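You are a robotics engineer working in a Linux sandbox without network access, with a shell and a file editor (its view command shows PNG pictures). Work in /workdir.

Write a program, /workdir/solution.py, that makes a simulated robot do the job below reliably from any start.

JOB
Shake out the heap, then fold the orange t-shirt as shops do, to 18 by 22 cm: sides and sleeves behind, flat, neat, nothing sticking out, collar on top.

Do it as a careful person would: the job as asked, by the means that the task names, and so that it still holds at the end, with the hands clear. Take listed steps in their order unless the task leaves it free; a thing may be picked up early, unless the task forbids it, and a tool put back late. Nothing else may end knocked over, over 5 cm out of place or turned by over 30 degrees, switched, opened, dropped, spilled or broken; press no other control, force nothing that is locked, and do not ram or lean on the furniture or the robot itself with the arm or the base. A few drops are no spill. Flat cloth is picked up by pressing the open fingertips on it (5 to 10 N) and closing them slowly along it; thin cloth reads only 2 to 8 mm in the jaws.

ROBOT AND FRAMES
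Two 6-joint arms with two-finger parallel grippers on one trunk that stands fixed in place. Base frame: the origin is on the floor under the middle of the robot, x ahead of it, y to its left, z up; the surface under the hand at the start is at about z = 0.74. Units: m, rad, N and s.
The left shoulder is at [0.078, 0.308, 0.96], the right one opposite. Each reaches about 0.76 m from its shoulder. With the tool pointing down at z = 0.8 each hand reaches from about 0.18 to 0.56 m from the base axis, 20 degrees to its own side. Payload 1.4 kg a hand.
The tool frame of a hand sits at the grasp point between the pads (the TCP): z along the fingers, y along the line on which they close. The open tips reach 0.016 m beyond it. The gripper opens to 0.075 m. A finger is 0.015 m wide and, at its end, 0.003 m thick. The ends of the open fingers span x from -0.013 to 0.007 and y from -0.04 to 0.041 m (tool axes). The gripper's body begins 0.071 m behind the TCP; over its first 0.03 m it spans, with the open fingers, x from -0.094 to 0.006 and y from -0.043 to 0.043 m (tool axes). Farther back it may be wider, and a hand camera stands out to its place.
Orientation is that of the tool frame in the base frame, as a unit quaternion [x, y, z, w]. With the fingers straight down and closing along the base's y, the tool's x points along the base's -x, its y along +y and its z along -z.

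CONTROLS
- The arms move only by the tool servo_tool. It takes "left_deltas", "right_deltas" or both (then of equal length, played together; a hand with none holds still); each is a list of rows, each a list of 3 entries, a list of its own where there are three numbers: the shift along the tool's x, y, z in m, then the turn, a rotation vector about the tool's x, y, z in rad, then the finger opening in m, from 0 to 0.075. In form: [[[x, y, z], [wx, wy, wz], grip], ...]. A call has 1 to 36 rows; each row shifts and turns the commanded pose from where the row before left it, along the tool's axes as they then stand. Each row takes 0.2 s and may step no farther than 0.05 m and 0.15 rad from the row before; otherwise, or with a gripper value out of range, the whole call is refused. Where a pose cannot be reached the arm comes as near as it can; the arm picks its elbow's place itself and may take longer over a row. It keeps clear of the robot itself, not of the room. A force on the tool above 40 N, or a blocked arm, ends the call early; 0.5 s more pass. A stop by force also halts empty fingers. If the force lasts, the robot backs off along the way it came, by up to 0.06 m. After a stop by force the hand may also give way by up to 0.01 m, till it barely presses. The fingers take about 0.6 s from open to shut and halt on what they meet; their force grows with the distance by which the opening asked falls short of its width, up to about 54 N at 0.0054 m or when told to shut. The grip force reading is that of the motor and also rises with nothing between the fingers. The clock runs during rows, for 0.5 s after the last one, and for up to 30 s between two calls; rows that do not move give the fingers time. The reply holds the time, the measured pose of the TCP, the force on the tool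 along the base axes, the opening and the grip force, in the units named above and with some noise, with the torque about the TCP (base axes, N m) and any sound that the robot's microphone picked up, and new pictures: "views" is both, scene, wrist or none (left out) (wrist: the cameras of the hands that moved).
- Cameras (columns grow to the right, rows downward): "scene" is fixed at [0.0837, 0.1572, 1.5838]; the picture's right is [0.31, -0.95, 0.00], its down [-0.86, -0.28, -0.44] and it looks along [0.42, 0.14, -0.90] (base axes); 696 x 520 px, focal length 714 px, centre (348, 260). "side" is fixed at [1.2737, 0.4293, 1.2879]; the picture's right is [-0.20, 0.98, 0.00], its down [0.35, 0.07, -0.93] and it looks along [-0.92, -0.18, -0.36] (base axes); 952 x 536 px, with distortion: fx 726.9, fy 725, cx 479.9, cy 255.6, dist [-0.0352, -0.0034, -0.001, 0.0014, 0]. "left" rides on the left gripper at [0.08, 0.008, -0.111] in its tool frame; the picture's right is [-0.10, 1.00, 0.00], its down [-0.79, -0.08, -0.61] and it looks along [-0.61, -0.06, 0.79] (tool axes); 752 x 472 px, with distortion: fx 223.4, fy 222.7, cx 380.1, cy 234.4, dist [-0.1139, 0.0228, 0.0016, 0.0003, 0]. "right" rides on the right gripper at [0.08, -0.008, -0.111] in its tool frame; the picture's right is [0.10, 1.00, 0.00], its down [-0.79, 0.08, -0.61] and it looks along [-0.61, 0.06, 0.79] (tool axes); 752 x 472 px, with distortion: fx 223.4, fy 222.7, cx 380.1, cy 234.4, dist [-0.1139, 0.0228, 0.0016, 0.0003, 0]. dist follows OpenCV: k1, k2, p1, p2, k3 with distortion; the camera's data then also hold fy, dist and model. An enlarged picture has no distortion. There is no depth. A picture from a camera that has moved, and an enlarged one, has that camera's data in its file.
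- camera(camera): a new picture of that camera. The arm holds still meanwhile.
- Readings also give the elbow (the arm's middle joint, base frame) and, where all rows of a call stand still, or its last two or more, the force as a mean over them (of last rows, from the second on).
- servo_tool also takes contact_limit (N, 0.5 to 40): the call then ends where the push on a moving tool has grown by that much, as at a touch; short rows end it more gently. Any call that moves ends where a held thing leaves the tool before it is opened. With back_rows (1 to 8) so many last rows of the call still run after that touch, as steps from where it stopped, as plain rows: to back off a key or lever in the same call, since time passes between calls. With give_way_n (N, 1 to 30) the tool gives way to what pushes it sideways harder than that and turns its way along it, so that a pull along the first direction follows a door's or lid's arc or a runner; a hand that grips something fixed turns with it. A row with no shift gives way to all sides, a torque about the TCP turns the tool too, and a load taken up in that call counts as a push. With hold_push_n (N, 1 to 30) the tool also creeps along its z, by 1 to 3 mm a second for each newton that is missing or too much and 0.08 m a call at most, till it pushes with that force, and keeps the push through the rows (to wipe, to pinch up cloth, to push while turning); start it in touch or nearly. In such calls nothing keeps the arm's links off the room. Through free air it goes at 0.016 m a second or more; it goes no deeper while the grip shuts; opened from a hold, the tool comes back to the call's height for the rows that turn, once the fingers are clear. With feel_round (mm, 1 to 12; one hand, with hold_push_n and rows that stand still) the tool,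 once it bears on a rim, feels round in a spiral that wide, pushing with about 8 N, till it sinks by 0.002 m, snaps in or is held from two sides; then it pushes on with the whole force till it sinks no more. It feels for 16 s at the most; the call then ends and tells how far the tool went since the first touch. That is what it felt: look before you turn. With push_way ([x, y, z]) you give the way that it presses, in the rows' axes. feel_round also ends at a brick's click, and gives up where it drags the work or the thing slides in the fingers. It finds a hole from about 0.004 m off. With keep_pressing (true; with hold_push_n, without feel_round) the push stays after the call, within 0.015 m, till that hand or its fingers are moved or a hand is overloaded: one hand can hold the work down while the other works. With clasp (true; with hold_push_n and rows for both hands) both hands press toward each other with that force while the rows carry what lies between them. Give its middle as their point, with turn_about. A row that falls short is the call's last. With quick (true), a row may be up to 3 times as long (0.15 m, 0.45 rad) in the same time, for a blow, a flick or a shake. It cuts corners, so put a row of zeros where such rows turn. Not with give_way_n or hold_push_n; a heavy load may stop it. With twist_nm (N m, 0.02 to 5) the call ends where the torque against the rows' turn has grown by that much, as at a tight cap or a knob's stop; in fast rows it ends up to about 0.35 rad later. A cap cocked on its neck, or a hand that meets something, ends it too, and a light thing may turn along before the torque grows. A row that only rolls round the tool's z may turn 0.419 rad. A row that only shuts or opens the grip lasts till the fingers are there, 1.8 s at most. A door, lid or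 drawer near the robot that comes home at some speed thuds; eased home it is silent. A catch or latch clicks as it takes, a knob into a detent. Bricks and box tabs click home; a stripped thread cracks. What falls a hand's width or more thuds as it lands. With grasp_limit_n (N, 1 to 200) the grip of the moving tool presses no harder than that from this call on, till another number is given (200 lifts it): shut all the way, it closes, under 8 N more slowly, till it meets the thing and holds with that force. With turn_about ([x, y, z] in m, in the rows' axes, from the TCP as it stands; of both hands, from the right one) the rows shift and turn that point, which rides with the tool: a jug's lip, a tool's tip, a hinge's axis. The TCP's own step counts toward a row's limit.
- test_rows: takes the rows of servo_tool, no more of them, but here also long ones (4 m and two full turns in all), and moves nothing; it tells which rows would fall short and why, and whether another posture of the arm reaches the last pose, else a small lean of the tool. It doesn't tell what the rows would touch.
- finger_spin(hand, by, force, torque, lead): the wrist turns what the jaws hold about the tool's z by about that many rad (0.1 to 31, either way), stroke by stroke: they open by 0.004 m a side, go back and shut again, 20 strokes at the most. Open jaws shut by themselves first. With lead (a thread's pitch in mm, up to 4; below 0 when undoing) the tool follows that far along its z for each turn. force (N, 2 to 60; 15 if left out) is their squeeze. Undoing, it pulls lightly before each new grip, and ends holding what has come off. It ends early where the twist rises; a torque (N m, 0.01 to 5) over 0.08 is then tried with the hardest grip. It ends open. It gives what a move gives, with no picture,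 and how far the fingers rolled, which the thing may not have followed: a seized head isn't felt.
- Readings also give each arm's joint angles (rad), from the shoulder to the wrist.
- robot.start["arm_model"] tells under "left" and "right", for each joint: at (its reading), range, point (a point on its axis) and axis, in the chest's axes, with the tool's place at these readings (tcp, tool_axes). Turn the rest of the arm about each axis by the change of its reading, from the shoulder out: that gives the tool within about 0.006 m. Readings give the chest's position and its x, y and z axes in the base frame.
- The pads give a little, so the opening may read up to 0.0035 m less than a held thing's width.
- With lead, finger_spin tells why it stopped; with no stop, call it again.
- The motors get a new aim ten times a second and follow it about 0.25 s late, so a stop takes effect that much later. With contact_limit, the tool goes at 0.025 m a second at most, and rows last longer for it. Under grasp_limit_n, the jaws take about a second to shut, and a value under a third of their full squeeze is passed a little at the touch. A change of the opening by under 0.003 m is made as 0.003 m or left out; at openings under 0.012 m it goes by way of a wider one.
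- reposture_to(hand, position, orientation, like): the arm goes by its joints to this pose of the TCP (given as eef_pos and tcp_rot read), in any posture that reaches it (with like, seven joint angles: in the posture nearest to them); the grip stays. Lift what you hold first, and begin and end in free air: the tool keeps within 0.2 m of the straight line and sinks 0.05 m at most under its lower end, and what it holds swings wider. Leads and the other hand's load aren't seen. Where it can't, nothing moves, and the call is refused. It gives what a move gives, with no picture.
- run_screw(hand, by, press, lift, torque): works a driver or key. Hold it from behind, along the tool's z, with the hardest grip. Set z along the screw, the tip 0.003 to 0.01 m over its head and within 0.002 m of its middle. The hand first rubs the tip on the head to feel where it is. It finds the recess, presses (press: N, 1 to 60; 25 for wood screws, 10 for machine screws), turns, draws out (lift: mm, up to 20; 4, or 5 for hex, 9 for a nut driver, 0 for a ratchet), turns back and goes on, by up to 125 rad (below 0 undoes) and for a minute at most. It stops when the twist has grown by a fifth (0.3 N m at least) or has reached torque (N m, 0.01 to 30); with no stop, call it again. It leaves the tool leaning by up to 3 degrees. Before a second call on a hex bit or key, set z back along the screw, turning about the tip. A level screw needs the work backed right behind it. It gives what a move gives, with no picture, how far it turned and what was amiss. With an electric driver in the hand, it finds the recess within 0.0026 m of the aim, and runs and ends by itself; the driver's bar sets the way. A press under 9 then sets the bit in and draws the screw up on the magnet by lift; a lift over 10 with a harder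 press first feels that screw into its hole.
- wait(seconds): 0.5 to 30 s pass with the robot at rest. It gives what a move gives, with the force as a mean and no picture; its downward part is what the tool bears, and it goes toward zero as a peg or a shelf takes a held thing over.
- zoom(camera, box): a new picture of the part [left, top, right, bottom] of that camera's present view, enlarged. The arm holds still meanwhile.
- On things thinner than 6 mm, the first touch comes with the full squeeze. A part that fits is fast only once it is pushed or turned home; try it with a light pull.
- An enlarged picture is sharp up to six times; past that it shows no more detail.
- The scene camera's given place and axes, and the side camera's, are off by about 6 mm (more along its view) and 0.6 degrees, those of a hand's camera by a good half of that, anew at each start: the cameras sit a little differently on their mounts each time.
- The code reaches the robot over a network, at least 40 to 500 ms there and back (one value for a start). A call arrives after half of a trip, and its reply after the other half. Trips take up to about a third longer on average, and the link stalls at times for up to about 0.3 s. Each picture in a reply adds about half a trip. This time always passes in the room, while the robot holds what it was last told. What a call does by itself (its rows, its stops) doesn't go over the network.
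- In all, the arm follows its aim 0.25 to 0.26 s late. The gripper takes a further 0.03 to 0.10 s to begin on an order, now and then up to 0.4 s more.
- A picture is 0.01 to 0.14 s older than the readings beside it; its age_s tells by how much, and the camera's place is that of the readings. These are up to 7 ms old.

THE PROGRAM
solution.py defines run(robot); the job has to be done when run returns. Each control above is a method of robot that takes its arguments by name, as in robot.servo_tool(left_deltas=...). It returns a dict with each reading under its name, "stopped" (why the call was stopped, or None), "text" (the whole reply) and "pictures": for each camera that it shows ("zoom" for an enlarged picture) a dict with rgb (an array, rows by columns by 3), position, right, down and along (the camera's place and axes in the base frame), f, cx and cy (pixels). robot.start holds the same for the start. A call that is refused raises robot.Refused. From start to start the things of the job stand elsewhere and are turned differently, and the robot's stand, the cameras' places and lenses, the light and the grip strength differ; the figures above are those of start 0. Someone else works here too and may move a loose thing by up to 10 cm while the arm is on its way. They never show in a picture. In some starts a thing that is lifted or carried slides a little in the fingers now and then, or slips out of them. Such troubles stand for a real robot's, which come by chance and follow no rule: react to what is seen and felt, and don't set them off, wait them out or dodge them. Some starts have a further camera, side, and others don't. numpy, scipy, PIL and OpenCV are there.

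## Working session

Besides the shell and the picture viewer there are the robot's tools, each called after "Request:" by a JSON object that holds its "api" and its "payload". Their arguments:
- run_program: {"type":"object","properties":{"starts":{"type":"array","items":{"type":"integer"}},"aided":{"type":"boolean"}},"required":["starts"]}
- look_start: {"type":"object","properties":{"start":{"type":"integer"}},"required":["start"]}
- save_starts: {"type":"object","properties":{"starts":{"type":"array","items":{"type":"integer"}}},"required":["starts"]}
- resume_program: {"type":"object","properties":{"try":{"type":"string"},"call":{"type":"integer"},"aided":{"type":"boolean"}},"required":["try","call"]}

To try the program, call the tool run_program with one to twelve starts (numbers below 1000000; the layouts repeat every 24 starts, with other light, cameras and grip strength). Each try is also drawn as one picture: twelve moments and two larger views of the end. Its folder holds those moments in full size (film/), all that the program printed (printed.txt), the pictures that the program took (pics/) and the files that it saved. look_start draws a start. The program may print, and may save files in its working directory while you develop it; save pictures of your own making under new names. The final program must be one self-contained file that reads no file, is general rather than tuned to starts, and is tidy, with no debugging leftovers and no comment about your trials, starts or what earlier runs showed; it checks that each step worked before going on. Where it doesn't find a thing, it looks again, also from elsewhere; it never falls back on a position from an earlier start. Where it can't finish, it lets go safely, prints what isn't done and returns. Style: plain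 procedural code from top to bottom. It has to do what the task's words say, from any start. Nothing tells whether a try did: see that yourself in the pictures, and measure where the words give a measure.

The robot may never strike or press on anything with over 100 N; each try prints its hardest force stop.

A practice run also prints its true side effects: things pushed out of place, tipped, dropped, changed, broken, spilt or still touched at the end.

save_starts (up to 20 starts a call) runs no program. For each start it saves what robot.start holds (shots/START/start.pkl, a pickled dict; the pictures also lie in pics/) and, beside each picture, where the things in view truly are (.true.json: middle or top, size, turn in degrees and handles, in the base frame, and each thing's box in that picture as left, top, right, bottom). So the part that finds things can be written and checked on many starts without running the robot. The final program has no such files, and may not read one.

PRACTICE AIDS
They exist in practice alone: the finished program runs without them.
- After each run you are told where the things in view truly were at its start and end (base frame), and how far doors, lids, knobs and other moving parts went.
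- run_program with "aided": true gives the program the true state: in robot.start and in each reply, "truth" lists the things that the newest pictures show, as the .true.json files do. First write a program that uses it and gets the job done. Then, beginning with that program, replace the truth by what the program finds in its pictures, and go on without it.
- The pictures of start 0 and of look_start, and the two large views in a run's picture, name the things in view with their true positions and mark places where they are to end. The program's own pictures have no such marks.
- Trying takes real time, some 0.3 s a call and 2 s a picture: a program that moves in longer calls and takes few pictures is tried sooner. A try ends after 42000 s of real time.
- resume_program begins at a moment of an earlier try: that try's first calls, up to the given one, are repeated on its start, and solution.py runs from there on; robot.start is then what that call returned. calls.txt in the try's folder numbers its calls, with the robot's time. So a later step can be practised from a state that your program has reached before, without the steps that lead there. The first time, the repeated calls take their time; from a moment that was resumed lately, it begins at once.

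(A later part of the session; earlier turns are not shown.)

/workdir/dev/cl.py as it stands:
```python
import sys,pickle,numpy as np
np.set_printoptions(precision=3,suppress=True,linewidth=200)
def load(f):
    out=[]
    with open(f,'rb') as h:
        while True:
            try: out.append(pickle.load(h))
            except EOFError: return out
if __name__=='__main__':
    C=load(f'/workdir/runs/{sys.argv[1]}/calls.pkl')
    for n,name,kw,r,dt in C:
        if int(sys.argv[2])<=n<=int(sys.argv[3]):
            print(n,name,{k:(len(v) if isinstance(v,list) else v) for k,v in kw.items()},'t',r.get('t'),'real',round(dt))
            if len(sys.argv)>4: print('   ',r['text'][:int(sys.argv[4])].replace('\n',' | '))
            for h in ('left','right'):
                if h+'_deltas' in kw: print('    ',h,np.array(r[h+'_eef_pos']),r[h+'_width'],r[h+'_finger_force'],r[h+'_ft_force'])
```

```bash
cd /workdir; for d in runs/017_start*; do echo "== $d"; head -1 $d/log.txt | cut -c1-200; grep -E "SETBACK|STOPPED|SHORT|CAP|\] (pair|hem|END|strip|spread) [^l]|\] fit" $d/log.txt | cut -c1-130; done
```

```text
== runs/017_start88
[0 t0] {'shake': 's', 'uH': 0.09, 'slope': 0, 'taut': -0.004, 'wipe': 0, 'uL': 0.105, 'uR': 0.087, 'aside': 0.015, 'landing': 0.05, 'arch': 0.25}
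[18 t46.5] pair [(3, 0.025), (2, 0.022)] 0.479 open 0.49 top 0.87 [ 0.276  0.277  0.742  0.288 -0.036  0.75   0.465 -0.112  0.853 
[27 t67.7] hem [(0, 0.019), (1, 0.042)] 0.2571 open 0.53 top 0.962 [ 0.494  0.261  0.946  0.477  0.015  0.926  0.333 -0.06   0.749
[37 t88.2] spread 0.4207
[41 t99.0] fit 0.0032 [0.322 0.132] 94 face_up False true -1.0
[48 t116.2] spread 0.4117
[52 t127.1] fit 0.0111 [0.269 0.136] 87 face_up True true 1.0
[59 t144.3] spread 0.3896
[63 t155.6] fit 0.0116 [0.308 0.117] 85 face_up False true -1.0
[70 t172.8] spread 0.3856
[74 t183.5] fit 0.0115 [0.314 0.094] 94 face_up True true 1.0
[82 t201.5] spread 0.387
[86 t216.8] fit 0.0116 [0.373 0.119] 97 face_up False true -1.0
[92 t232.2] spread 0.3488
[96 t243.2] fit 0.0073 [0.271 0.082] 91 face_up True true 1.0
[103 t260.3] spread 0.4061
[105 t266.9] SETBACK the shirt doesn't come to lie flat
== runs/017_start89
[0 t0] {'shake': 'sf', 'uH': 0.105, 'slope': 0, 'taut': 0.004, 'wipe': 0, 'uL': 0.105, 'uR': 0.087, 'aside': 0.015, 'landing': 0.05, 'arch': 0.4}
[19 t48.4] pair [(3, 0.026), (2, 0.018)] 0.4974 open 0.47 top 0.878 [ 0.283  0.278  0.742  0.306 -0.034  0.744  0.459 -0.11   0.85
[29 t71.8] hem [(0, 0.015), (1, 0.046)] 0.271 open 0.49 top 0.966 [ 0.487  0.266  0.958  0.467 -0.01   0.936  0.314 -0.031  0.755 
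[40 t94.6] spread 0.4186
[44 t105.3] fit 0.0035 [0.329 0.128] 94 face_up False true -1.0
[51 t123.9] spread 0.3932
[55 t134.8] fit 0.0039 [0.271 0.125] 85 face_up True true 1.0
[63 t154.7] spread 0.4053
[67 t165.3] fit 0.0044 [0.332 0.145] 91 face_up False true -1.0
[73 t182.5] strip [0.337 0.154] 90 0.4218
[78 t196.8] strip [ 0.4   -0.034] 106 0.3359
[81 t204.2] SHORT right hand out of reach, approached as far as the arm can: row 5 (row 5: the arm would meet the other arm; short
[81 t206.1] SETBACK a hand fell short of its aim
== runs/017_start90
[0 t0] {'shake': 'f', 'uH': 0.09, 'slope': 0.12, 'taut': 0.004, 'wipe': 1, 'uL': 0.095, 'uR': 0.095, 'aside': 0.026, 'landing': 0.03, 'arch': 0.25}
[18 t41.0] pair [(3, 0.032), (2, 0.024)] 0.4919 open 0.48 top 0.879 [ 0.289  0.277  0.742  0.298 -0.025  0.751  0.478 -0.105  0.85
[27 t59.7] hem [(0, 0.021), (1, 0.048)] 0.2585 open 0.48 top 0.963 [ 0.488  0.251  0.946  0.466  0.014  0.932  0.343 -0.033  0.747
[36 t76.8] spread 0.4114
[40 t91.3] fit 0.0047 [0.321 0.123] 96 face_up False true -1.0
[47 t105.4] spread 0.4147
[51 t119.5] fit 0.0049 [0.289 0.151] 91 face_up True true 1.0
[58 t133.7] spread 0.4072
[62 t147.7] fit 0.0034 [0.317 0.183] 91 face_up False true -1.0
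[74 t174.6] strip [0.332 0.188] 90 0.4204
[79 t187.7] strip [ 0.313 -0.134] 89 0.4212
[84 t206.1] END [0.184 0.208] 0.9226 True open 0.25 top 0.796 [ 0.406 -0.138  0.752  0.285 -0.124  0.744  0.387 -0.132  0.765  0.2
== runs/017_start91
[0 t0] {'shake': 's', 'uH': 0.105, 'slope': 0.12, 'taut': -0.004, 'wipe': 1, 'uL': 0.095, 'uR': 0.095, 'aside': 0.026, 'landing': 0.03, 'arch': 0.4}
[18 t41.4] pair [(3, 0.029), (2, 0.019)] 0.4968 open 0.43 top 0.877 [ 0.298  0.272  0.742  0.303 -0.046  0.746  0.461 -0.112  0.85
[27 t60.0] hem [(0, 0.018), (1, 0.036)] 0.2885 open 0.5 top 0.971 [ 0.499  0.271  0.945  0.467 -0.023  0.954  0.364 -0.008  0.741 
[37 t78.9] spread 0.4427
[41 t89.0] fit 0.0049 [0.321 0.168] 94 face_up False true -1.0
[47 t102.5] spread 0.3946
[51 t112.0] fit 0.0037 [0.278 0.161] 89 face_up True true 1.0
[57 t126.2] spread 0.4018
[61 t135.7] fit 0.0055 [0.31  0.168] 89 face_up False true -1.0
[73 t168.0] strip [0.329 0.174] 91 0.427
[78 t180.8] strip [ 0.328 -0.139] 96 0.4287
[83 t190.2] strip [ 0.325 -0.136] 93 0.4326
[86 t196.4] SHORT 
[86 t198.0] SETBACK a hand fell short of its aim
== runs/017_start92
[0 t0] {'shake': 'sf', 'uH': 0.09, 'slope': 0, 'taut': -0.004, 'wipe': 1, 'uL': 0.095, 'uR': 0.095, 'aside': 0.026, 'landing': 0.03, 'arch': 0.25}
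[21 t50.5] pair [(2, 0.016), (3, 0.025)] 0.4926 open 0.44 top 0.869 [ 0.316 -0.05   0.75   0.3    0.267  0.742  0.46   0.364  0.85
[31 t74.0] hem [(1, 0.008), (0, 0.081)] 0.2541 open 0.49 top 0.96 [ 0.453 -0.042  0.926  0.5    0.253  0.956  0.315  0.254  0.765 
[41 t96.3] spread 0.3909
[45 t111.3] fit 0.0056 [0.287 0.129] 84 face_up True true 1.0
[53 t130.7] spread 0.3946
[57 t146.2] fit 0.003 [0.342 0.129] 91 face_up False true -1.0
[69 t178.0] strip [0.354 0.136] 91 0.4223
[74 t191.9] strip [ 0.31  -0.138] 87 0.4235
[79 t207.6] END [0.187 0.2  ] 0.9175 True open 0.24 top 0.803 [ 0.362 -0.138  0.749  0.279 -0.116  0.746  0.376 -0.131  0.757  0.2
== runs/017_start93
[0 t0] {'shake': 'f', 'uH': 0.105, 'slope': 0, 'taut': 0.004, 'wipe': 1, 'uL': 0.105, 'uR': 0.095, 'aside': 0.026, 'landing': 0.05, 'arch': 0.4}
[20 t44.0] pair [(2, 0.017), (3, 0.038)] 0.4929 open 0.43 top 0.869 [ 0.315 -0.04   0.742  0.314  0.267  0.742  0.463  0.359  0.85
[29 t63.0] hem [(1, 0.007), (0, 0.041)] 0.2704 open 0.49 top 0.963 [ 0.464 -0.008  0.951  0.5    0.257  0.956  0.335  0.291  0.757
[34 t72.1] SHORT 
[34 t73.0] SETBACK a hand fell short of its aim
[35 t73.0] SHORT 
[35 t73.8] SETBACK a hand fell short of its aim
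[36 t73.8] SHORT 
[36 t74.7] SETBACK a hand fell short of its aim
[37 t74.7] SHORT 
[37 t75.5] SETBACK a hand fell short of its aim
[38 t75.5] SHORT 
[38 t76.4] SETBACK a hand fell short of its aim
[39 t76.4] SHORT 
[39 t77.2] SETBACK a hand fell short of its aim
[40 t77.2] SHORT 
[40 t78.1] SETBACK a hand fell short of its aim
[41 t78.1] SHORT 
[41 t78.9] SETBACK a hand fell short of its aim
[42 t78.9] SHORT 
== runs/017_start94
[0 t0] {'shake': 's', 'uH': 0.09, 'slope': 0.12, 'taut': 0.004, 'wipe': 0, 'uL': 0.105, 'uR': 0.095, 'aside': 0.026, 'landing': 0.05, 'arch': 0.25}
[18 t47.5] pair [(3, 0.029), (2, 0.02)] 0.4839 open 0.5 top 0.871 [ 0.278  0.293  0.742  0.266 -0.025  0.747  0.459 -0.109  0.853 
[27 t69.6] hem [(0, 0.016), (1, 0.051)] 0.2602 open 0.5 top 0.966 [ 0.493  0.253  0.952  0.464 -0.005  0.932  0.33  -0.069  0.743 
[35 t88.7] spread 0.3818
[39 t104.6] fit 0.0033 [0.334 0.112] 92 face_up False true -1.0
[45 t121.1] spread 0.3836
[49 t132.4] fit 0.0034 [0.293 0.126] 89 face_up True true 1.0
[56 t149.9] spread 0.397
[60 t161.0] fit 0.0038 [0.326 0.147] 87 face_up False true -1.0
[66 t178.1] strip [0.335 0.154] 90 0.4182
[71 t192.4] strip [ 0.314 -0.13 ] 87 0.4137
[76 t213.5] END [0.194 0.207] 0.8571 True open 0.24 top 0.815 [ 0.372 -0.13   0.746  0.262 -0.098  0.744  0.355 -0.153  0.769  0.2
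== runs/017_start95
[0 t0] {'shake': 'sf', 'uH': 0.105, 'slope': 0.12, 'taut': -0.004, 'wipe': 0, 'uL': 0.105, 'uR': 0.095, 'aside': 0.026, 'landing': 0.05, 'arch': 0.4}
[21 t49.6] pair [(2, 0.017), (3, 0.026)] 0.4859 open 0.44 top 0.868 [ 0.304 -0.049  0.743  0.299  0.269  0.742  0.46   0.361  0.85
[31 t72.4] hem [(1, 0.009), (0, 0.06)] 0.2731 open 0.52 top 0.96 [ 0.463 -0.033  0.928  0.494  0.266  0.957  0.308  0.302  0.758  
[40 t93.2] spread 0.3768
[44 t104.3] fit 0.0102 [0.332 0.151] 91 face_up True true 1.0
[45 t107.5] SETBACK the hands can't reach the cloth
[69 t164.2] pair [(4, 0.074), (0, 0.023)] 0.4747 open 0.26 top 0.866 [ 0.46  -0.106  0.85   0.415  0.016  0.742  0.47   0.248  0.7
[79 t186.3] pair [(3, 0.054), (0, 0.024)] 0.3652 open 0.53 top 0.878 [ 0.46  -0.053  0.85   0.391 -0.051  0.747  0.273  0.178  0.7
[90 t211.7] pair [(3, 0.057), (2, 0.085)] 0.3889 open 0.48 top 0.875 [ 0.233  0.228  0.742  0.312 -0.082  0.742  0.488 -0.046  0.7
[100 t234.6] hem [(0, 0.015), (1, 0.057)] 0.2728 open 0.52 top 0.963 [ 0.496  0.27   0.954  0.467 -0.03   0.92   0.371 -0.038  0.7
[110 t256.9] spread 0.4055
[114 t272.3] fit 0.0068 [0.337 0.154] 96 face_up False true -1.0
[119 t287.1] SETBACK a hand fell short of its aim
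== runs/017_start96
[0 t0] {'shake': 'f', 'uH': 0.09, 'slope': 0, 'taut': -0.004, 'wipe': 0, 'uL': 0.095, 'uR': 0.087, 'aside': 0.015, 'landing': 0.03, 'arch': 0.25}
[20 t42.2] pair [(2, 0.021), (3, 0.026)] 0.4886 open 0.42 top 0.866 [ 0.302 -0.021  0.745  0.316  0.268  0.742  0.459  0.356  0.85
[28 t59.8] hem [(1, 0.021), (0, 0.072)] 0.2261 open 0.45 top 0.965 [0.463 0.014 0.901 0.484 0.248 0.958 0.334 0.292 0.741 0.383 0.
[38 t77.3] spread 0.4185
[42 t86.7] fit 0.0049 [0.277 0.149] 84 face_up True true 1.0
[49 t102.0] spread 0.4085
[53 t111.7] fit 0.0038 [0.304 0.125] 89 face_up False true -1.0
[65 t144.1] strip [0.327 0.132] 90 0.4201
[70 t156.5] strip [ 0.325 -0.122] 90 0.4076
[75 t175.2] END [0.186 0.202] 0.8966 True open 0.23 top 0.806 [ 0.372 -0.125  0.745  0.303 -0.114  0.755  0.396 -0.125  0.764  0.3
== runs/017_start97
[0 t0] {'shake': 's', 'uH': 0.105, 'slope': 0, 'taut': 0.004, 'wipe': 0, 'uL': 0.095, 'uR': 0.087, 'aside': 0.015, 'landing': 0.03, 'arch': 0.4}
[18 t40.5] pair [(3, 0.027), (2, 0.047)] 0.4853 open 0.45 top 0.87 [ 0.296  0.251  0.742  0.31  -0.053  0.746  0.48  -0.121  0.83 
[27 t58.4] hem [(0, 0.027), (1, 0.032)] 0.2591 open 0.53 top 0.971 [ 0.482  0.257  0.946  0.473 -0.009  0.962  0.354 -0.067  0.741
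[37 t75.8] spread 0.4188
[41 t85.6] fit 0.0035 [0.33  0.134] 92 face_up False true -1.0
[47 t99.5] spread 0.4009
[51 t113.6] fit 0.0033 [0.285 0.127] 87 face_up True true 1.0
[57 t127.4] spread 0.3969
[61 t136.9] fit 0.0108 [0.412 0.15 ] 118 face_up False true -1.0
[61 t136.9] SETBACK the hands can't reach the cloth
== runs/017_start98
[0 t0] {'shake': 'sf', 'uH': 0.09, 'slope': 0.12, 'taut': 0.004, 'wipe': 1, 'uL': 0.095, 'uR': 0.087, 'aside': 0.015, 'landing': 0.03, 'arch': 0.25}
[19 t49.0] pair [(3, 0.02), (2, 0.022)] 0.4865 open 0.48 top 0.876 [ 0.277  0.267  0.742  0.293 -0.035  0.748  0.462 -0.107  0.852
[29 t72.8] hem [(0, 0.018), (1, 0.06)] 0.2509 open 0.52 top 0.96 [ 0.49   0.249  0.947  0.459  0.007  0.919  0.336 -0.012  0.741  
[39 t97.0] spread 0.4064
[43 t108.4] fit 0.0068 [0.317 0.175] 87 face_up False true -1.0
[51 t130.1] spread 0.4014
[55 t145.6] fit 0.0033 [0.307 0.15 ] 94 face_up True true 1.0
[62 t165.0] spread 0.4021
[66 t175.9] fit 0.004 [0.338 0.189] 92 face_up False true -1.0
[78 t213.6] strip [0.346 0.2  ] 91 0.4206
[83 t228.2] strip [ 0.318 -0.12 ] 91 0.4111
[88 t249.1] END [0.25  0.194] 0.6786 True open 0.25 top 0.807 [ 0.35  -0.125  0.756  0.293 -0.115  0.746  0.384 -0.089  0.75   0.2
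== runs/017_start99
[0 t0] {'shake': 'f', 'uH': 0.105, 'slope': 0.12, 'taut': -0.004, 'wipe': 1, 'uL': 0.105, 'uR': 0.087, 'aside': 0.015, 'landing': 0.05, 'arch': 0.4}
[20 t48.0] pair [(2, 0.017), (3, 0.02)] 0.491 open 0.45 top 0.866 [ 0.3   -0.026  0.744  0.309  0.283  0.742  0.461  0.358  0.858 
[29 t69.0] hem [(1, 0.01), (0, 0.045)] 0.275 open 0.47 top 0.963 [ 0.469 -0.029  0.952  0.5    0.257  0.954  0.362  0.295  0.741  
[38 t88.8] spread 0.4059
[42 t104.8] fit 0.0066 [0.317 0.176] 87 face_up True true 1.0
[49 t121.4] spread 0.396
[53 t137.2] fit 0.0042 [0.318 0.194] 91 face_up False true -1.0
[65 t174.0] strip [0.347 0.2  ] 94 0.4228
[70 t188.9] strip [ 0.309 -0.12 ] 90 0.4059
[75 t205.2] END [0.205 0.24 ] 0.6165 True open 0.24 top 0.807 [ 0.399 -0.134  0.755  0.292 -0.108  0.75   0.375 -0.138  0.779  0.3
```

```bash
cd /workdir/dev; cat snaps.py; cat mock.py; cat t12.py
```

```text
"""usage: snaps.py out cols scale runglob tagregex [box x0 x1 y0 y1]"""
import sys,glob,re,pickle,cv2,numpy as np,core
from cl import load
from vis import sheet
def records(run):
    R=load(run+'/views.pkl')
    for r in R: r['run']=run
    return R
def views(r): return [dict(v,rgb=cv2.imdecode(v['rgb'],1)) for v in r['views']]
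def mask(r): return None if r['mask'] is None else np.unpackbits(r['mask'])[:400*660].reshape(400,660)>0
def draw(r,box=(0.1,0.76,-0.3,0.78),res=0.002,m=None,marks=None,text=''):
    X,Y=np.meshgrid(np.arange(box[1],box[0],-res),np.arange(box[3],box[2],-res),indexing='ij'); P=np.dstack([X,Y,X*0+0.744]); num=0; den=1e-9
    for v in views(r):
        im=cv2.remap(v['rgb'],core.project(v,P).astype(np.float32),None,cv2.INTER_LINEAR)
        t,l=core.tints_of(cv2.GaussianBlur(im,(0,0),0.7)); t=t-v['table_tint']; good=((abs(t[...,0])<0.15)&(abs(t[...,1])<0.3)|(t[...,1]>0.55))&(l>3.3)
        h=v['position'][2]-0.74; px=(np.sum((P[...,:2]-v['position'][:2])**2,-1)+h*h)/h/v['f']
        w=(good+0.002*(im.sum(2)>0))*(0.002/px)**4*(0.5 if v['camera']=='scene' else 1); num=num+im*w[...,None]; den=den+w[...,None]
    im=np.ascontiguousarray((num/den).astype(np.uint8)); pix=lambda p:np.round(np.stack([box[3]-p[...,1],box[1]-p[...,0]],-1)/res).astype(np.int32)
    m=mask(r) if m is None else m
    if m is not None:
        for c in cv2.findContours(m.astype(np.uint8),cv2.RETR_LIST,cv2.CHAIN_APPROX_NONE)[0]: cv2.polylines(im,[pix(core.GRID[c[:,0,1],c[:,0,0]])],True,(255,255,255),1)
    for k,p in enumerate(r['marks'] if marks is None else marks): cv2.circle(im,tuple(map(int,pix(np.array(p[:2])))),3,[(0,0,255),(255,0,255),(0,255,255),(255,255,0),(0,0,0),(255,255,255)][k%6],-1)
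    o=f" o{r['truth']['lies_open']} z{r['truth']['top_z']}" if r['truth'] else ''
    cv2.putText(im,f"{r['run'].split('start')[1]} {r['n']} {r['tag']}{o} {text}",(3,16),0,0.55,(255,255,0),2); return im
if __name__=='__main__':
    box=tuple(map(float,sys.argv[6:10])) or (0.1,0.76,-0.3,0.78); ims=[]
    for run in sorted(glob.glob(sys.argv[4] if sys.argv[4][0]=='/' else '/workdir/runs/'+sys.argv[4])):
        ims+=[draw(r,box,0.002/float(sys.argv[3])) for r in records(run) if re.search(sys.argv[5],r['tag'])]
    sheet(ims,int(sys.argv[2]),sys.argv[1],1)
import sys,os,pickle,shutil,numpy as np,cv2,time
from scipy.spatial.transform import Rotation as Rot
sys.path.insert(0,'/workdir/dev'); import lib0
S=pickle.load(open('/workdir/shots/0/start.pkl','rb'))
rng=np.random.default_rng(0)
tex=cv2.GaussianBlur(rng.normal(size=(1500,1800)).astype(np.float32),(0,0),2.5); tex/=tex.std()
GROUND=np.clip(np.array([125,155,140])*(1+0.03*tex[...,None]),0,255).astype(np.uint8)
def gp(p): return np.round((np.array(p)[...,::-1]+[0.6,0.3])*1000).astype(np.int32)
XB,YB,YE=map(float,os.environ.get('BASIN','0.49,0.15,0.8').split(','))
cv2.fillPoly(GROUND,[gp([[XB,YB],[XB+.24,YB],[XB+.24,YB-.31],[XB,YB-.31]])],(240,240,240))
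GROUND[:400]=60; GROUND[:,int((YE+0.6)*1000):]=60
half=np.array([[0.15,0],[0.15,0.275],[0.18,0.25],[0.24,0.322],[0.053,0.44],[0.0,0.425]])
OUT=np.vstack([half,half[-2::-1]*[-1,1]])
class Mock:
    class Refused(Exception): pass
    def __init__(s,G):
        s.G=G; s.pose={h:[np.array(S[h+'_eef_pos']),Rot.from_quat(S[h+'_tcp_rot']).as_matrix(),0.075] for h in ('left','right')}; s.t=0; s.rays={}; s.sides=0; s.poses=[]
        s.frame=None; s.stage('survey'); s.start=s.reply(['left','right','scene'])
    def show(s,poly): s.im=GROUND.copy(); cv2.fillPoly(s.im,[gp(poly)],(220,120,70))
    def stage(s,name):
        s.name=name; s.later=None; G=s.G
        if name=='survey': s.show([[.3,.52],[.42,.47],[.47,.38],[.44,.31],[.32,.34]])
        if name=='ends': s.show([[.3,.52],[.42,.47],[.45,.36],[.38,.2],[.34,.13],[.31,.2],[.28,.35]])
        if name=='tail2': s.show([[.33,.34],[.4,.2],[.31,-.0],[.26,.2]] if s.pose['left'][0][2]>1.2 else [[.33,.28],[.4,.1],[.31,-.1],[.26,.1]])
        if name=='pair': s.show([[.26,.28],[.43,.28],[.43,-.02],[.26,-.02]])
        if name=='hem':
            s.show(G['placed'](G['frame_at']((0.72,0.11),np.pi),np.clip(OUT,[-1,.25],[1,1])))
        near=np.clip(OUT,[-.09,0],[1,1]); near[7]=[-.09,.417]; near[8]=[-.09,.3]
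        strip=np.array([[.09,0],[.09,.417],[.053,.44],[0,.425],[-.053,.44],[-.09,.417],[-.09,0]])
        if name=='long': s.turns=0
        if name=='turn': s.turns+=1
        if name=='flat':
            s.frame=G['lay_place'](0.32,(0.08,0)) if s.turns<1 else G['lay_place'](0.31,(0.08,0)) if s.turns<2 else G['lay_place'](0.33,(-0.08,0))
            s.show(G['placed'](s.frame,near))
            if s.turns==1: cv2.fillPoly(s.im,[gp(G['placed'](s.frame,[[-.03,.2],[.03,.2],[.03,.23],[-.03,.23]]))],(230,210,70))
        if name=='far': s.later=strip.copy(); s.later[0]=[.155,0]; s.later=np.insert(s.later,1,[[.155,.1],[.09,.26]],0)
        if name=='tuck': s.later=strip
        if name=='drag': s.frame=G['frame_at']((0.318,-0.135),np.pi/2+float(os.environ.get('SKEW',0))); s.later=strip
        if name=='nudge': s.frame=G['frame_at']((0.318,-0.135),np.pi/2); s.later=strip
        if name=='end': s.show(G['placed'](s.frame,np.minimum(strip,[1,.22])))
    def pic(s,c):
        d=dict(S['pictures'][c]); H,W=d['rgb'].shape[:2]; A=np.array([d[k] for k in ('right','down','along')]).T; C=np.array(d['position'])
        if c!='scene':
            R0=Rot.from_quat(S[c+'_tcp_rot']).as_matrix(); T=s.pose[c][1]@R0.T; A=T@A; C=s.pose[c][0]+T@(C-S[c+'_eef_pos'])
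        if c not in s.rays:
            uv=np.stack(np.meshgrid(np.arange(W),np.arange(H)),-1).reshape(-1,1,2)+0.5
            K=np.array([[d['f'],0,d['cx']],[0,d.get('fy',d['f']),d['cy']],[0,0,1]])
            xy=cv2.undistortPointsIter(uv,K,np.array(d.get('dist',np.zeros(5)),float),None,None,(1,30,0)).reshape(H,W,2); s.rays[c]=np.dstack([xy,np.ones((H,W))])
        v=s.rays[c]@A.T; k=(0.74-C[2])/np.minimum(v[...,2],-1e-3); g=C[:2]+v[...,:2]*k[...,None]
        d['rgb']=cv2.remap(s.im,((g[...,::-1]+[0.6,0.3])*1000).astype(np.float32),None,cv2.INTER_LINEAR)
        d['position']=C; d['right'],d['down'],d['along']=A.T; return d
    def reply(s,cams):
        if len(cams)>1 and s.pose['left'][2]==0 and s.pose['left'][0][2]>0.95 and getattr(s,'later',None) is not None: s.show(s.G['placed'](s.frame,s.later))
        r={'t':round(s.t,1),'stopped':None,'text':'','pictures':{c:s.pic(c) for c in cams}}
        for h,(p,R,g) in s.pose.items():
            r.update({h+'_eef_pos':list(p),h+'_tcp_rot':Rot.from_matrix(R).as_quat(),h+'_width':0 if getattr(s,'empty',None)==h else max(g,0.004),h+'_finger_force':50.,h+'_ft_force':[0,0,0]})
        l,rr=np.array(r['left_eef_pos']),np.array(r['right_eef_pos']); d=l-rr; L=np.linalg.norm(d); taut={'long':0.41,'pair':0.47,'hem':0.225,'turn':0.405}.get(s.name,9)
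        if L>taut and l[2]>1: r['left_eef_pos']=l-d/L*min(L-taut,0.02)
        c=np.zeros((5,3))
        if s.name=='pair': c[:4]=[[.26,.21,.74],[.26,-.09,.74],rr,l]
        r['truth']=[dict(name='shirt',own_corners=c[:4].tolist(),neck=c[4].tolist(),lies_open=0.9,top_z=0.75)]
        return r
    def servo_tool(s,views='none',quick=False,**kw):
        hands=[h for h in s.pose if h+'_deltas' in kw]; assert len({len(kw[h+'_deltas']) for h in hands})==1
        rows=kw[hands[0]+'_deltas']; assert 1<=len(rows)<=36
        for k in range(len(rows)):
            for h in hands:
                d,w,g=kw[h+'_deltas'][k]
                assert np.linalg.norm(d)<=0.05*(1+2*quick) and np.linalg.norm(w)<=0.15*(1+2*quick) and 0<=g<=0.075,(d,w,g)
                p,R,_=s.pose[h]; s.pose[h]=[p+R@d,R@Rot.from_rotvec(w).as_matrix(),g]
                m,q=lib0.ik(h,*s.pose[h][:2]); hull=s.pose[h][0]+s.G['HULL']@s.pose[h][1].T
                if m<0: print('UNREACHABLE',s.name,round(s.t,1),h,s.pose[h][0],round(m,2),q)
                if np.all(hull<[0.15,0.45,0.87],1).any() or hull[:,2].min()<0.745: print('HULL',s.name,round(s.t,1),h,s.pose[h][0],hull[:,2].min())
            H=[s.pose[h][0]+np.vstack([s.G['HULL'],[0,0,0]])@s.pose[h][1].T for h in s.pose]; gap=np.linalg.norm(H[0][:,None]-H[1],axis=2).min()
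            if gap<(0.015 if s.name in ('drag','half','end') else 0.045): print('CLOSE',s.name,round(s.t,1),round(gap,3))
        s.poses.append((s.name,{h:list(p) for h,p in s.pose.items()}))
        s.t+=0.2*len(rows)+0.7
        if os.environ.get('SLIP','').startswith(s.name+':') and quick and len(rows)>6 and s.pose['left'][0][2]>1 and not hasattr(s,'slipped'): s.slipped=s.empty=os.environ['SLIP'].split(':')[1]
        if getattr(s,'empty',None) and s.pose[s.empty][2]>0: s.empty=None
        return s.reply({'none':[],'wrist':hands,'both':hands+['scene'],'scene':['scene']}[views])
    def test_rows(s,**kw): return {'text':'every row is in reach'}
    def zoom(s,camera,box): return {'pictures':{'zoom':s.pic('scene')}}
    def camera(s,camera): return {'pictures':{camera:s.pic(camera)}}
    def wait(s,seconds): s.t+=seconds; return s.reply([])
if __name__=='__main__':
  for n in sys.argv[1:]:
    d=f'/tmp/000_start{n}'; shutil.rmtree(d,ignore_errors=True); os.makedirs(d); os.chdir(d)
    G={}; exec(compile(open('/workdir/solution.py').read(),'/workdir/solution.py','exec'),G); m=Mock(G); G['DEV']['mock']=m; G['run'](m); print(n,'time',m.t); os.system('grep SETBACK log.txt')
    pickle.dump(m.poses,open('poses.pkl','wb'))
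import sys,numpy as np,cv2,core
from snaps import records,views
from vis import sheet
ims=[]
for run,n in (('017_start89',78),('017_start89',73),('017_start98',88)):
    r=[r for r in records('/workdir/runs/'+run) if r['n']==n][-1]
    for v in views(r)[-3:]:
        t,l=core.tints_of(cv2.GaussianBlur(v['rgb'],(0,0),0.7)); m,w=cv2.split(t-v['table_tint'])
        bare=(abs(m)<0.15)&(abs(w)<0.3)&(l>3.3); cloth=(w>0.55)&(m>0.05)&(m<np.minimum(0.82*w,0.85))&(l>3.3)
        im=(255*(v['rgb']/255.)**0.6).astype(np.uint8); im[bare]=(0,255,0); im[bare&(l<4.0)]=(0,120,255); im[bare&(l<3.7)]=(0,0,255); im[cloth]=(255,255,0); ims.append(im)
        print(run,n,v['camera'],v['table_tint'],np.percentile(l[bare],[1,5,50]))
sheet(ims,3,'a.png',0.8)
```

```bash
cd /workdir; grep -h "flat look" runs/017_start*/log.txt | cut -c1-100; cat runs/027_start96/log.txt | cut -c1-260; ls runs/017_start96; python - <<'E'
import pickle
s=pickle.load(open('/workdir/runs/017_start96/start.pkl','rb'))
for t in s['truth']: print(t)
E
```

```text
[41 t99.0] flat look [98, 76, 0, 102, 119] area 0.1073 open 0.7 top 0.765 [0.466 0.158 0.751 0.18  0
[52 t127.1] flat look [100, 82, 0, 110, 87] area 0.0989 open 0.65 top 0.78 [0.227 0.167 0.742 0.441 
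[63 t155.6] flat look [94, 78, 0, 93, 117] area 0.1088 open 0.71 top 0.773 [0.461 0.165 0.742 0.328 
[74 t183.5] flat look [104, 84, 0, 107, 88] area 0.0935 open 0.61 top 0.788 [0.228 0.197 0.742 0.45 
[86 t216.8] flat look [95, 74, 0, 94, 113] area 0.114 open 0.74 top 0.777 [0.481 0.21  0.742 0.307 0
[96 t243.2] flat look [99, 86, 0, 102, 91] area 0.092 open 0.6 top 0.777 [0.261 0.155 0.753 0.364 0.
[44 t105.3] flat look [57, 89, 0, 59, 96] area 0.1051 open 0.7 top 0.765 [0.469 0.16  0.755 0.188 0.
[55 t134.8] flat look [59, 82, 0, 57, 101] area 0.1032 open 0.69 top 0.764 [0.286 0.152 0.758 0.423 
[67 t165.3] flat look [59, 79, 0, 60, 91] area 0.1109 open 0.74 top 0.766 [0.477 0.166 0.742 0.297 0
[40 t91.3] flat look [66, 90, 0, 71, 104] area 0.1087 open 0.71 top 0.767 [0.461 0.151 0.757 0.174 0
[51 t119.5] flat look [72, 99, 0, 77, 107] area 0.1041 open 0.68 top 0.774 [0.268 0.153 0.757 0.44  
[62 t147.7] flat look [76, 98, 0, 83, 99] area 0.109 open 0.72 top 0.763 [0.458 0.188 0.742 0.3   0.
[41 t89.0] flat look [69, 65, 0, 70, 101] area 0.101 open 0.66 top 0.784 [0.469 0.192 0.751 0.19  0.
[51 t112.0] flat look [68, 85, 0, 66, 107] area 0.1039 open 0.67 top 0.769 [0.272 0.173 0.755 0.433 
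[61 t135.7] flat look [55, 97, 0, 70, 93] area 0.1088 open 0.7 top 0.765 [0.45  0.179 0.742 0.289 0.
[45 t111.3] flat look [84, 90, 0, 87, 99] area 0.1038 open 0.7 top 0.766 [0.191 0.127 0.742 0.443 0.
[57 t146.2] flat look [85, 90, 0, 87, 88] area 0.1135 open 0.75 top 0.77 [0.479 0.137 0.742 0.298 0.
[39 t104.6] flat look [72, 76, 0, 68, 87] area 0.1114 open 0.75 top 0.765 [0.484 0.129 0.757 0.185 0
[49 t132.4] flat look [74, 79, 0, 82, 95] area 0.1072 open 0.72 top 0.766 [0.285 0.138 0.761 0.446 0
[60 t161.0] flat look [73, 76, 0, 83, 82] area 0.114 open 0.76 top 0.765 [0.475 0.151 0.742 0.304 0.
[44 t104.3] flat look [111, 101, 0, 116, 95] area 0.1058 open 0.71 top 0.768 [0.19  0.151 0.75  0.46
[114 t272.3] flat look [114, 104, 0, 61, 97] area 0.1008 open 0.67 top 0.77 [0.478 0.184 0.77  0.205
[42 t86.7] flat look [70, 95, 0, 74, 64] area 0.1014 open 0.68 top 0.766 [0.175 0.197 0.742 0.422 0.
[53 t111.7] flat look [66, 66, 0, 66, 63] area 0.1042 open 0.69 top 0.774 [0.451 0.135 0.742 0.301 0
[41 t85.6] flat look [81, 81, 0, 92, 95] area 0.1128 open 0.74 top 0.763 [0.471 0.151 0.762 0.185 0.
[51 t113.6] flat look [89, 82, 0, 96, 108] area 0.1045 open 0.68 top 0.769 [0.293 0.141 0.762 0.425 
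[61 t136.9] flat look [83, 85, 0, 92, 95] area 0.1135 open 0.74 top 0.774 [0.464 0.172 0.742 0.325 0
[43 t108.4] flat look [101, 0, 0, 62, 0] area 0.1077 open 0.76 top 0.762 [0.463 0.152 0.755 0.255 0.
[55 t145.6] flat look [57, 71, 0, 63, 102] area 0.1081 open 0.72 top 0.766 [0.273 0.152 0.753 0.445 
[66 t175.9] flat look [60, 90, 0, 67, 85] area 0.1099 open 0.72 top 0.764 [0.467 0.198 0.742 0.306 0
[42 t104.8] flat look [58, 111, 0, 60, 96] area 0.1078 open 0.7 top 0.778 [0.185 0.19  0.744 0.468 0
[53 t137.2] flat look [61, 81, 0, 59, 103] area 0.1053 open 0.7 top 0.774 [0.457 0.2   0.742 0.311 0
[0 t155.9] resumed 5 drag.look
[0 t155.9]   profile [-0.01  0.41] [-0.082 -0.088 -0.089 -0.089 -0.089 -0.088 -0.086  0.082  0.09   0.093  0.091  0.089  0.088  0.086]
[0 t155.9] strip [ 0.33  -0.123] 90 0.4081
[1 t158.4]   pinch left [0.412 0.254] moved [-1.988 -0.014] agreed 25.0 shift [ 3.982 -0.323  0.836]
[1 t158.4]   pinch right [0.242 0.268] moved [3.972 0.028] agreed 7.0 shift [-0.242  0.956  0.   ]
[2 t161.7]   closed left bite 0.028 0.009 head -90 tilt 0.52 off 0 lag [-2.49  -1.66  17.964] 13.7 w 0.0034 53.9
[2 t161.7]   closed right bite 0.028 0.009 head 90 tilt 0.52 off 0 lag [ 8.102 19.24  31.551] 7.0 w 0.0031 44.0
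[2 t161.7] held [array([0.054, 0.377]), array([-0.054,  0.392])] 0.4081
[3 t165.7] [[0.41, -0.112, 0.742], [0.42, 0.051, 0.768], [0.233, 0.064, 0.76], [0.23, -0.105, 0.744]] [(array([ 0.395, -0.023,  0.792]), array([-0.003,  0.   ,  0.004])), (array([ 0.261, -0.051,  0.793]), array([0.003, 0.006, 0.005]))]
[4 t167.1] [ 0.005 -0.644 -0.765] [ 0.358 -0.615 -0.576]
[5 t167.1] every row is in reach
[6 t171.6] lag left [-0.002  0.003  0.001] [ 0.006  0.005 -0.005] 53.0
[6 t171.6] lag right [0.001 0.001 0.004] [ 0.001 -0.001 -0.001] 19.0
[8 t173.9] lag [0.001 0.002 0.003] [0.329 0.008 0.771] [-2.4, -1.1, 1.1] [-0.2, 1.4, 5.5] [0.328 0.042 0.763] open 0.24 top 0.803 [ 0.381 -0.117  0.746  0.302 -0.103  0.757  0.405 -0.055  0.77   0.308 -0.067  0.753  0.328 -0.013  0.772] [[0.41, -0.112, 0.742],
[9 t173.9]   peek 1 [0.328 0.042 0.763] [0.329 0.008 0.771] 0.0 0.0701 open 0.24 top 0.803 [ 0.381 -0.117  0.746  0.302 -0.103  0.757  0.405 -0.055  0.77   0.308 -0.067  0.753  0.328 -0.013  0.772]
[10 t175.3] lag [0.    0.008 0.001] [ 0.329 -0.043  0.771] [1.7, 3.1, -0.8] [-1.2, 1.0, 4.3] [0.328 0.042 0.763] open 0.23 top 0.811 [ 0.381 -0.122  0.749  0.302 -0.105  0.757  0.405 -0.074  0.756  0.307 -0.07   0.753  0.327 -0.047  0.779] [[0.409, -0.117, 0.7
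[11 t175.3]   peek 2 [0.328 0.042 0.763] [ 0.329 -0.043  0.771] 0.0 0.0701 open 0.23 top 0.811 [ 0.381 -0.122  0.749  0.301 -0.105  0.757  0.405 -0.074  0.756  0.307 -0.07   0.753  0.327 -0.047  0.779]
[12 t177.2] lag [-0.001  0.002 -0.001] [ 0.329 -0.174  0.77 ] [2.0, 0.4, -0.6] [-1.0, 1.7, 3.9] [0.328 0.042 0.764] open 0.27 top 0.783 [ 0.381 -0.124  0.747  0.3   -0.107  0.753  0.405 -0.078  0.757  0.307 -0.071  0.754  0.332 -0.143  0.75 ] [[0.414, -0.14, 0
[13 t177.2]   peek 3 [0.328 0.042 0.764] [ 0.329 -0.174  0.77 ] 0.0 0.0701 open 0.27 top 0.784 [ 0.381 -0.124  0.747  0.3   -0.107  0.753  0.405 -0.078  0.757  0.307 -0.071  0.754  0.332 -0.143  0.75 ]
[16 t180.7] lag [0.002 0.002 0.001] [ 0.361 -0.059  0.773] [-0.6, -0.8, 1.6] [-0.9, 1.6, 5.3] [0.328 0.042 0.764] open 0.27 top 0.783 [ 0.381 -0.124  0.748  0.3   -0.107  0.753  0.405 -0.078  0.756  0.307 -0.071  0.754  0.332 -0.142  0.751] [[0.414, -0.139, 0.
[17 t182.5] lag [-0.     0.001 -0.002] [ 0.374 -0.179  0.765] [1.2, 0.6, -0.7] [-0.9, 1.8, 4.4] [0.328 0.042 0.764] open 0.28 top 0.783 [ 0.381 -0.124  0.746  0.3   -0.107  0.753  0.405 -0.079  0.756  0.307 -0.072  0.754  0.337 -0.146  0.745] [[0.421, -0.141, 
[18 t182.5]   peek 4 [0.328 0.042 0.764] [ 0.374 -0.179  0.765] 0.0 0.0505 open 0.28 top 0.783 [ 0.381 -0.124  0.746  0.3   -0.107  0.753  0.405 -0.079  0.756  0.307 -0.072  0.754  0.337 -0.146  0.745]
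[21 t186.0] lag [0.    0.002 0.001] [ 0.299 -0.059  0.773] [-0.2, -0.1, 1.4] [-0.9, 2.0, 3.7] [0.328 0.042 0.763] open 0.28 top 0.783 [ 0.381 -0.124  0.746  0.3   -0.107  0.753  0.405 -0.079  0.756  0.308 -0.072  0.753  0.337 -0.146  0.746] [[0.42, -0.141, 0.7
[22 t187.8] lag [-0.     0.    -0.002] [ 0.284 -0.181  0.765] [0.5, 1.0, 0.0] [-1.3, 1.0, 5.3] [0.328 0.042 0.764] open 0.28 top 0.783 [ 0.381 -0.124  0.746  0.299 -0.107  0.752  0.405 -0.079  0.756  0.307 -0.072  0.752  0.334 -0.145  0.745] [[0.419, -0.141, 0
[23 t187.8]   peek 4 [0.328 0.042 0.764] [ 0.284 -0.181  0.765] 0.0 0.0505 open 0.28 top 0.783 [ 0.381 -0.124  0.746  0.299 -0.107  0.752  0.405 -0.079  0.756  0.307 -0.072  0.752  0.335 -0.145  0.745]
[26 t192.3] end look [0, 68, 81] area 0.0417 open 0.28 top 0.783 [ 0.381 -0.124  0.746  0.299 -0.107  0.752  0.405 -0.079  0.756  0.307 -0.072  0.752  0.335 -0.145  0.745]
[26 t192.3]   print [np.int64(584), np.int64(504), np.int64(581)]
[26 t192.3] END [0.202 0.238] 0.8657 True open 0.28 top 0.783 [ 0.381 -0.124  0.746  0.299 -0.107  0.752  0.405 -0.079  0.756  0.307 -0.072  0.752  0.335 -0.145  0.745] [[0.42, -0.141, 0.755], [0.416, 0.044, 0.757], [0.238, 0.059, 0.768], [0.258, -0.164, 0.742
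[27 t192.3]   peek 6 [0.357 0.177 0.996] [ 0.329 -0.124  0.978] 0.0 0.0 open 0.28 top 0.783 [ 0.381 -0.124  0.746  0.299 -0.107  0.752  0.405 -0.079  0.756  0.307 -0.072  0.752  0.335 -0.145  0.745]
calls.pkl
calls.txt
film
film.png
log.txt
pics
printed.txt
solution.py
start.pkl
table.pkl
views.pkl
{'name': 'orange t-shirt', 'centre': [0.417, 0.351, 0.772], 'corners': [[0.518, 0.299, 0.744], [0.37, 0.468, 0.748], [0.319, 0.395, 0.742], [0.488, 0.251, 0.744]], 'top_z': 0.851, 'own_corners': [[0.496, 0.355, 0.741], [0.424, 0.346, 0.741], [0.368, 0.449, 0.741], [0.472, 0.274, 0.741]], 'lies_open': 0.2, 'neck': [0.333, 0.373, 0.745]}
{'name': 'red mailer left inner wall', 'centre': [0.34, -0.158, 0.741], 'handles': [[0.34, -0.134, 0.741]], 'moves': 'turns', 'axis': [1.0, 0.0, 0.0], 'pivot': [0.34, -0.19, 0.741], 'now': 0.0, 'shut_open': [90.0, 0.0]}
{'name': 'red mailer left wall top', 'centre': [0.34, -0.193, 0.741], 'moves': 'turns', 'axis': [1.0, 0.0, 0.0], 'pivot': [0.34, -0.197, 0.741], 'now': 0.0, 'shut_open': [90.0, 0.0]}
{'name': 'red mailer left outer wall', 'centre': [0.34, -0.229, 0.741], 'moves': 'turns', 'axis': [1.0, 0.0, 0.0], 'pivot': [0.34, -0.262, 0.741], 'now': -0.0, 'shut_open': [90.0, 0.0]}
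{'name': 'red mailer left front ear', 'centre': [0.255, -0.241, 0.741], 'handles': [[0.259, -0.223, 0.741]], 'moves': 'turns', 'axis': [1.0, 0.0, 0.0], 'pivot': [0.253, -0.265, 0.741], 'now': -0.0, 'shut_open': [90.0, 0.0]}
{'name': 'red mailer left back ear', 'centre': [0.425, -0.241, 0.741], 'handles': [[0.421, -0.223, 0.741]], 'moves': 'turns', 'axis': [1.0, 0.0, 0.0], 'pivot': [0.427, -0.265, 0.741], 'now': 0.0, 'shut_open': [90.0, 0.0]}
{'name': 'red mailer left lid wing', 'centre': [0.511, -0.249, 0.741], 'handles': [[0.522, -0.225, 0.741]], 'moves': 'turns', 'axis': [1.0, 0.0, 0.0], 'pivot': [0.51, -0.273, 0.741], 'now': 0.0, 'shut_open': [90.0, 0.0]}
{'name': 'enamel basin', 'centre': [0.654, 0.015, 0.78], 'size': [0.31, 0.24, 0.08], 'yaw': -88.0, 'tilt': 0, 'foot_top_z': [0.74, 0.82]}
```

```bash
cd /workdir/dev; python snaps.py a.png 6 0.75 '017_start*' 'flat.look' 0.14 0.66 -0.02 0.7; python -c "
import cv2; print(cv2.imread('/workdir/view/a.png').shape)"
```

```text
(1170, 1620, 3)
```

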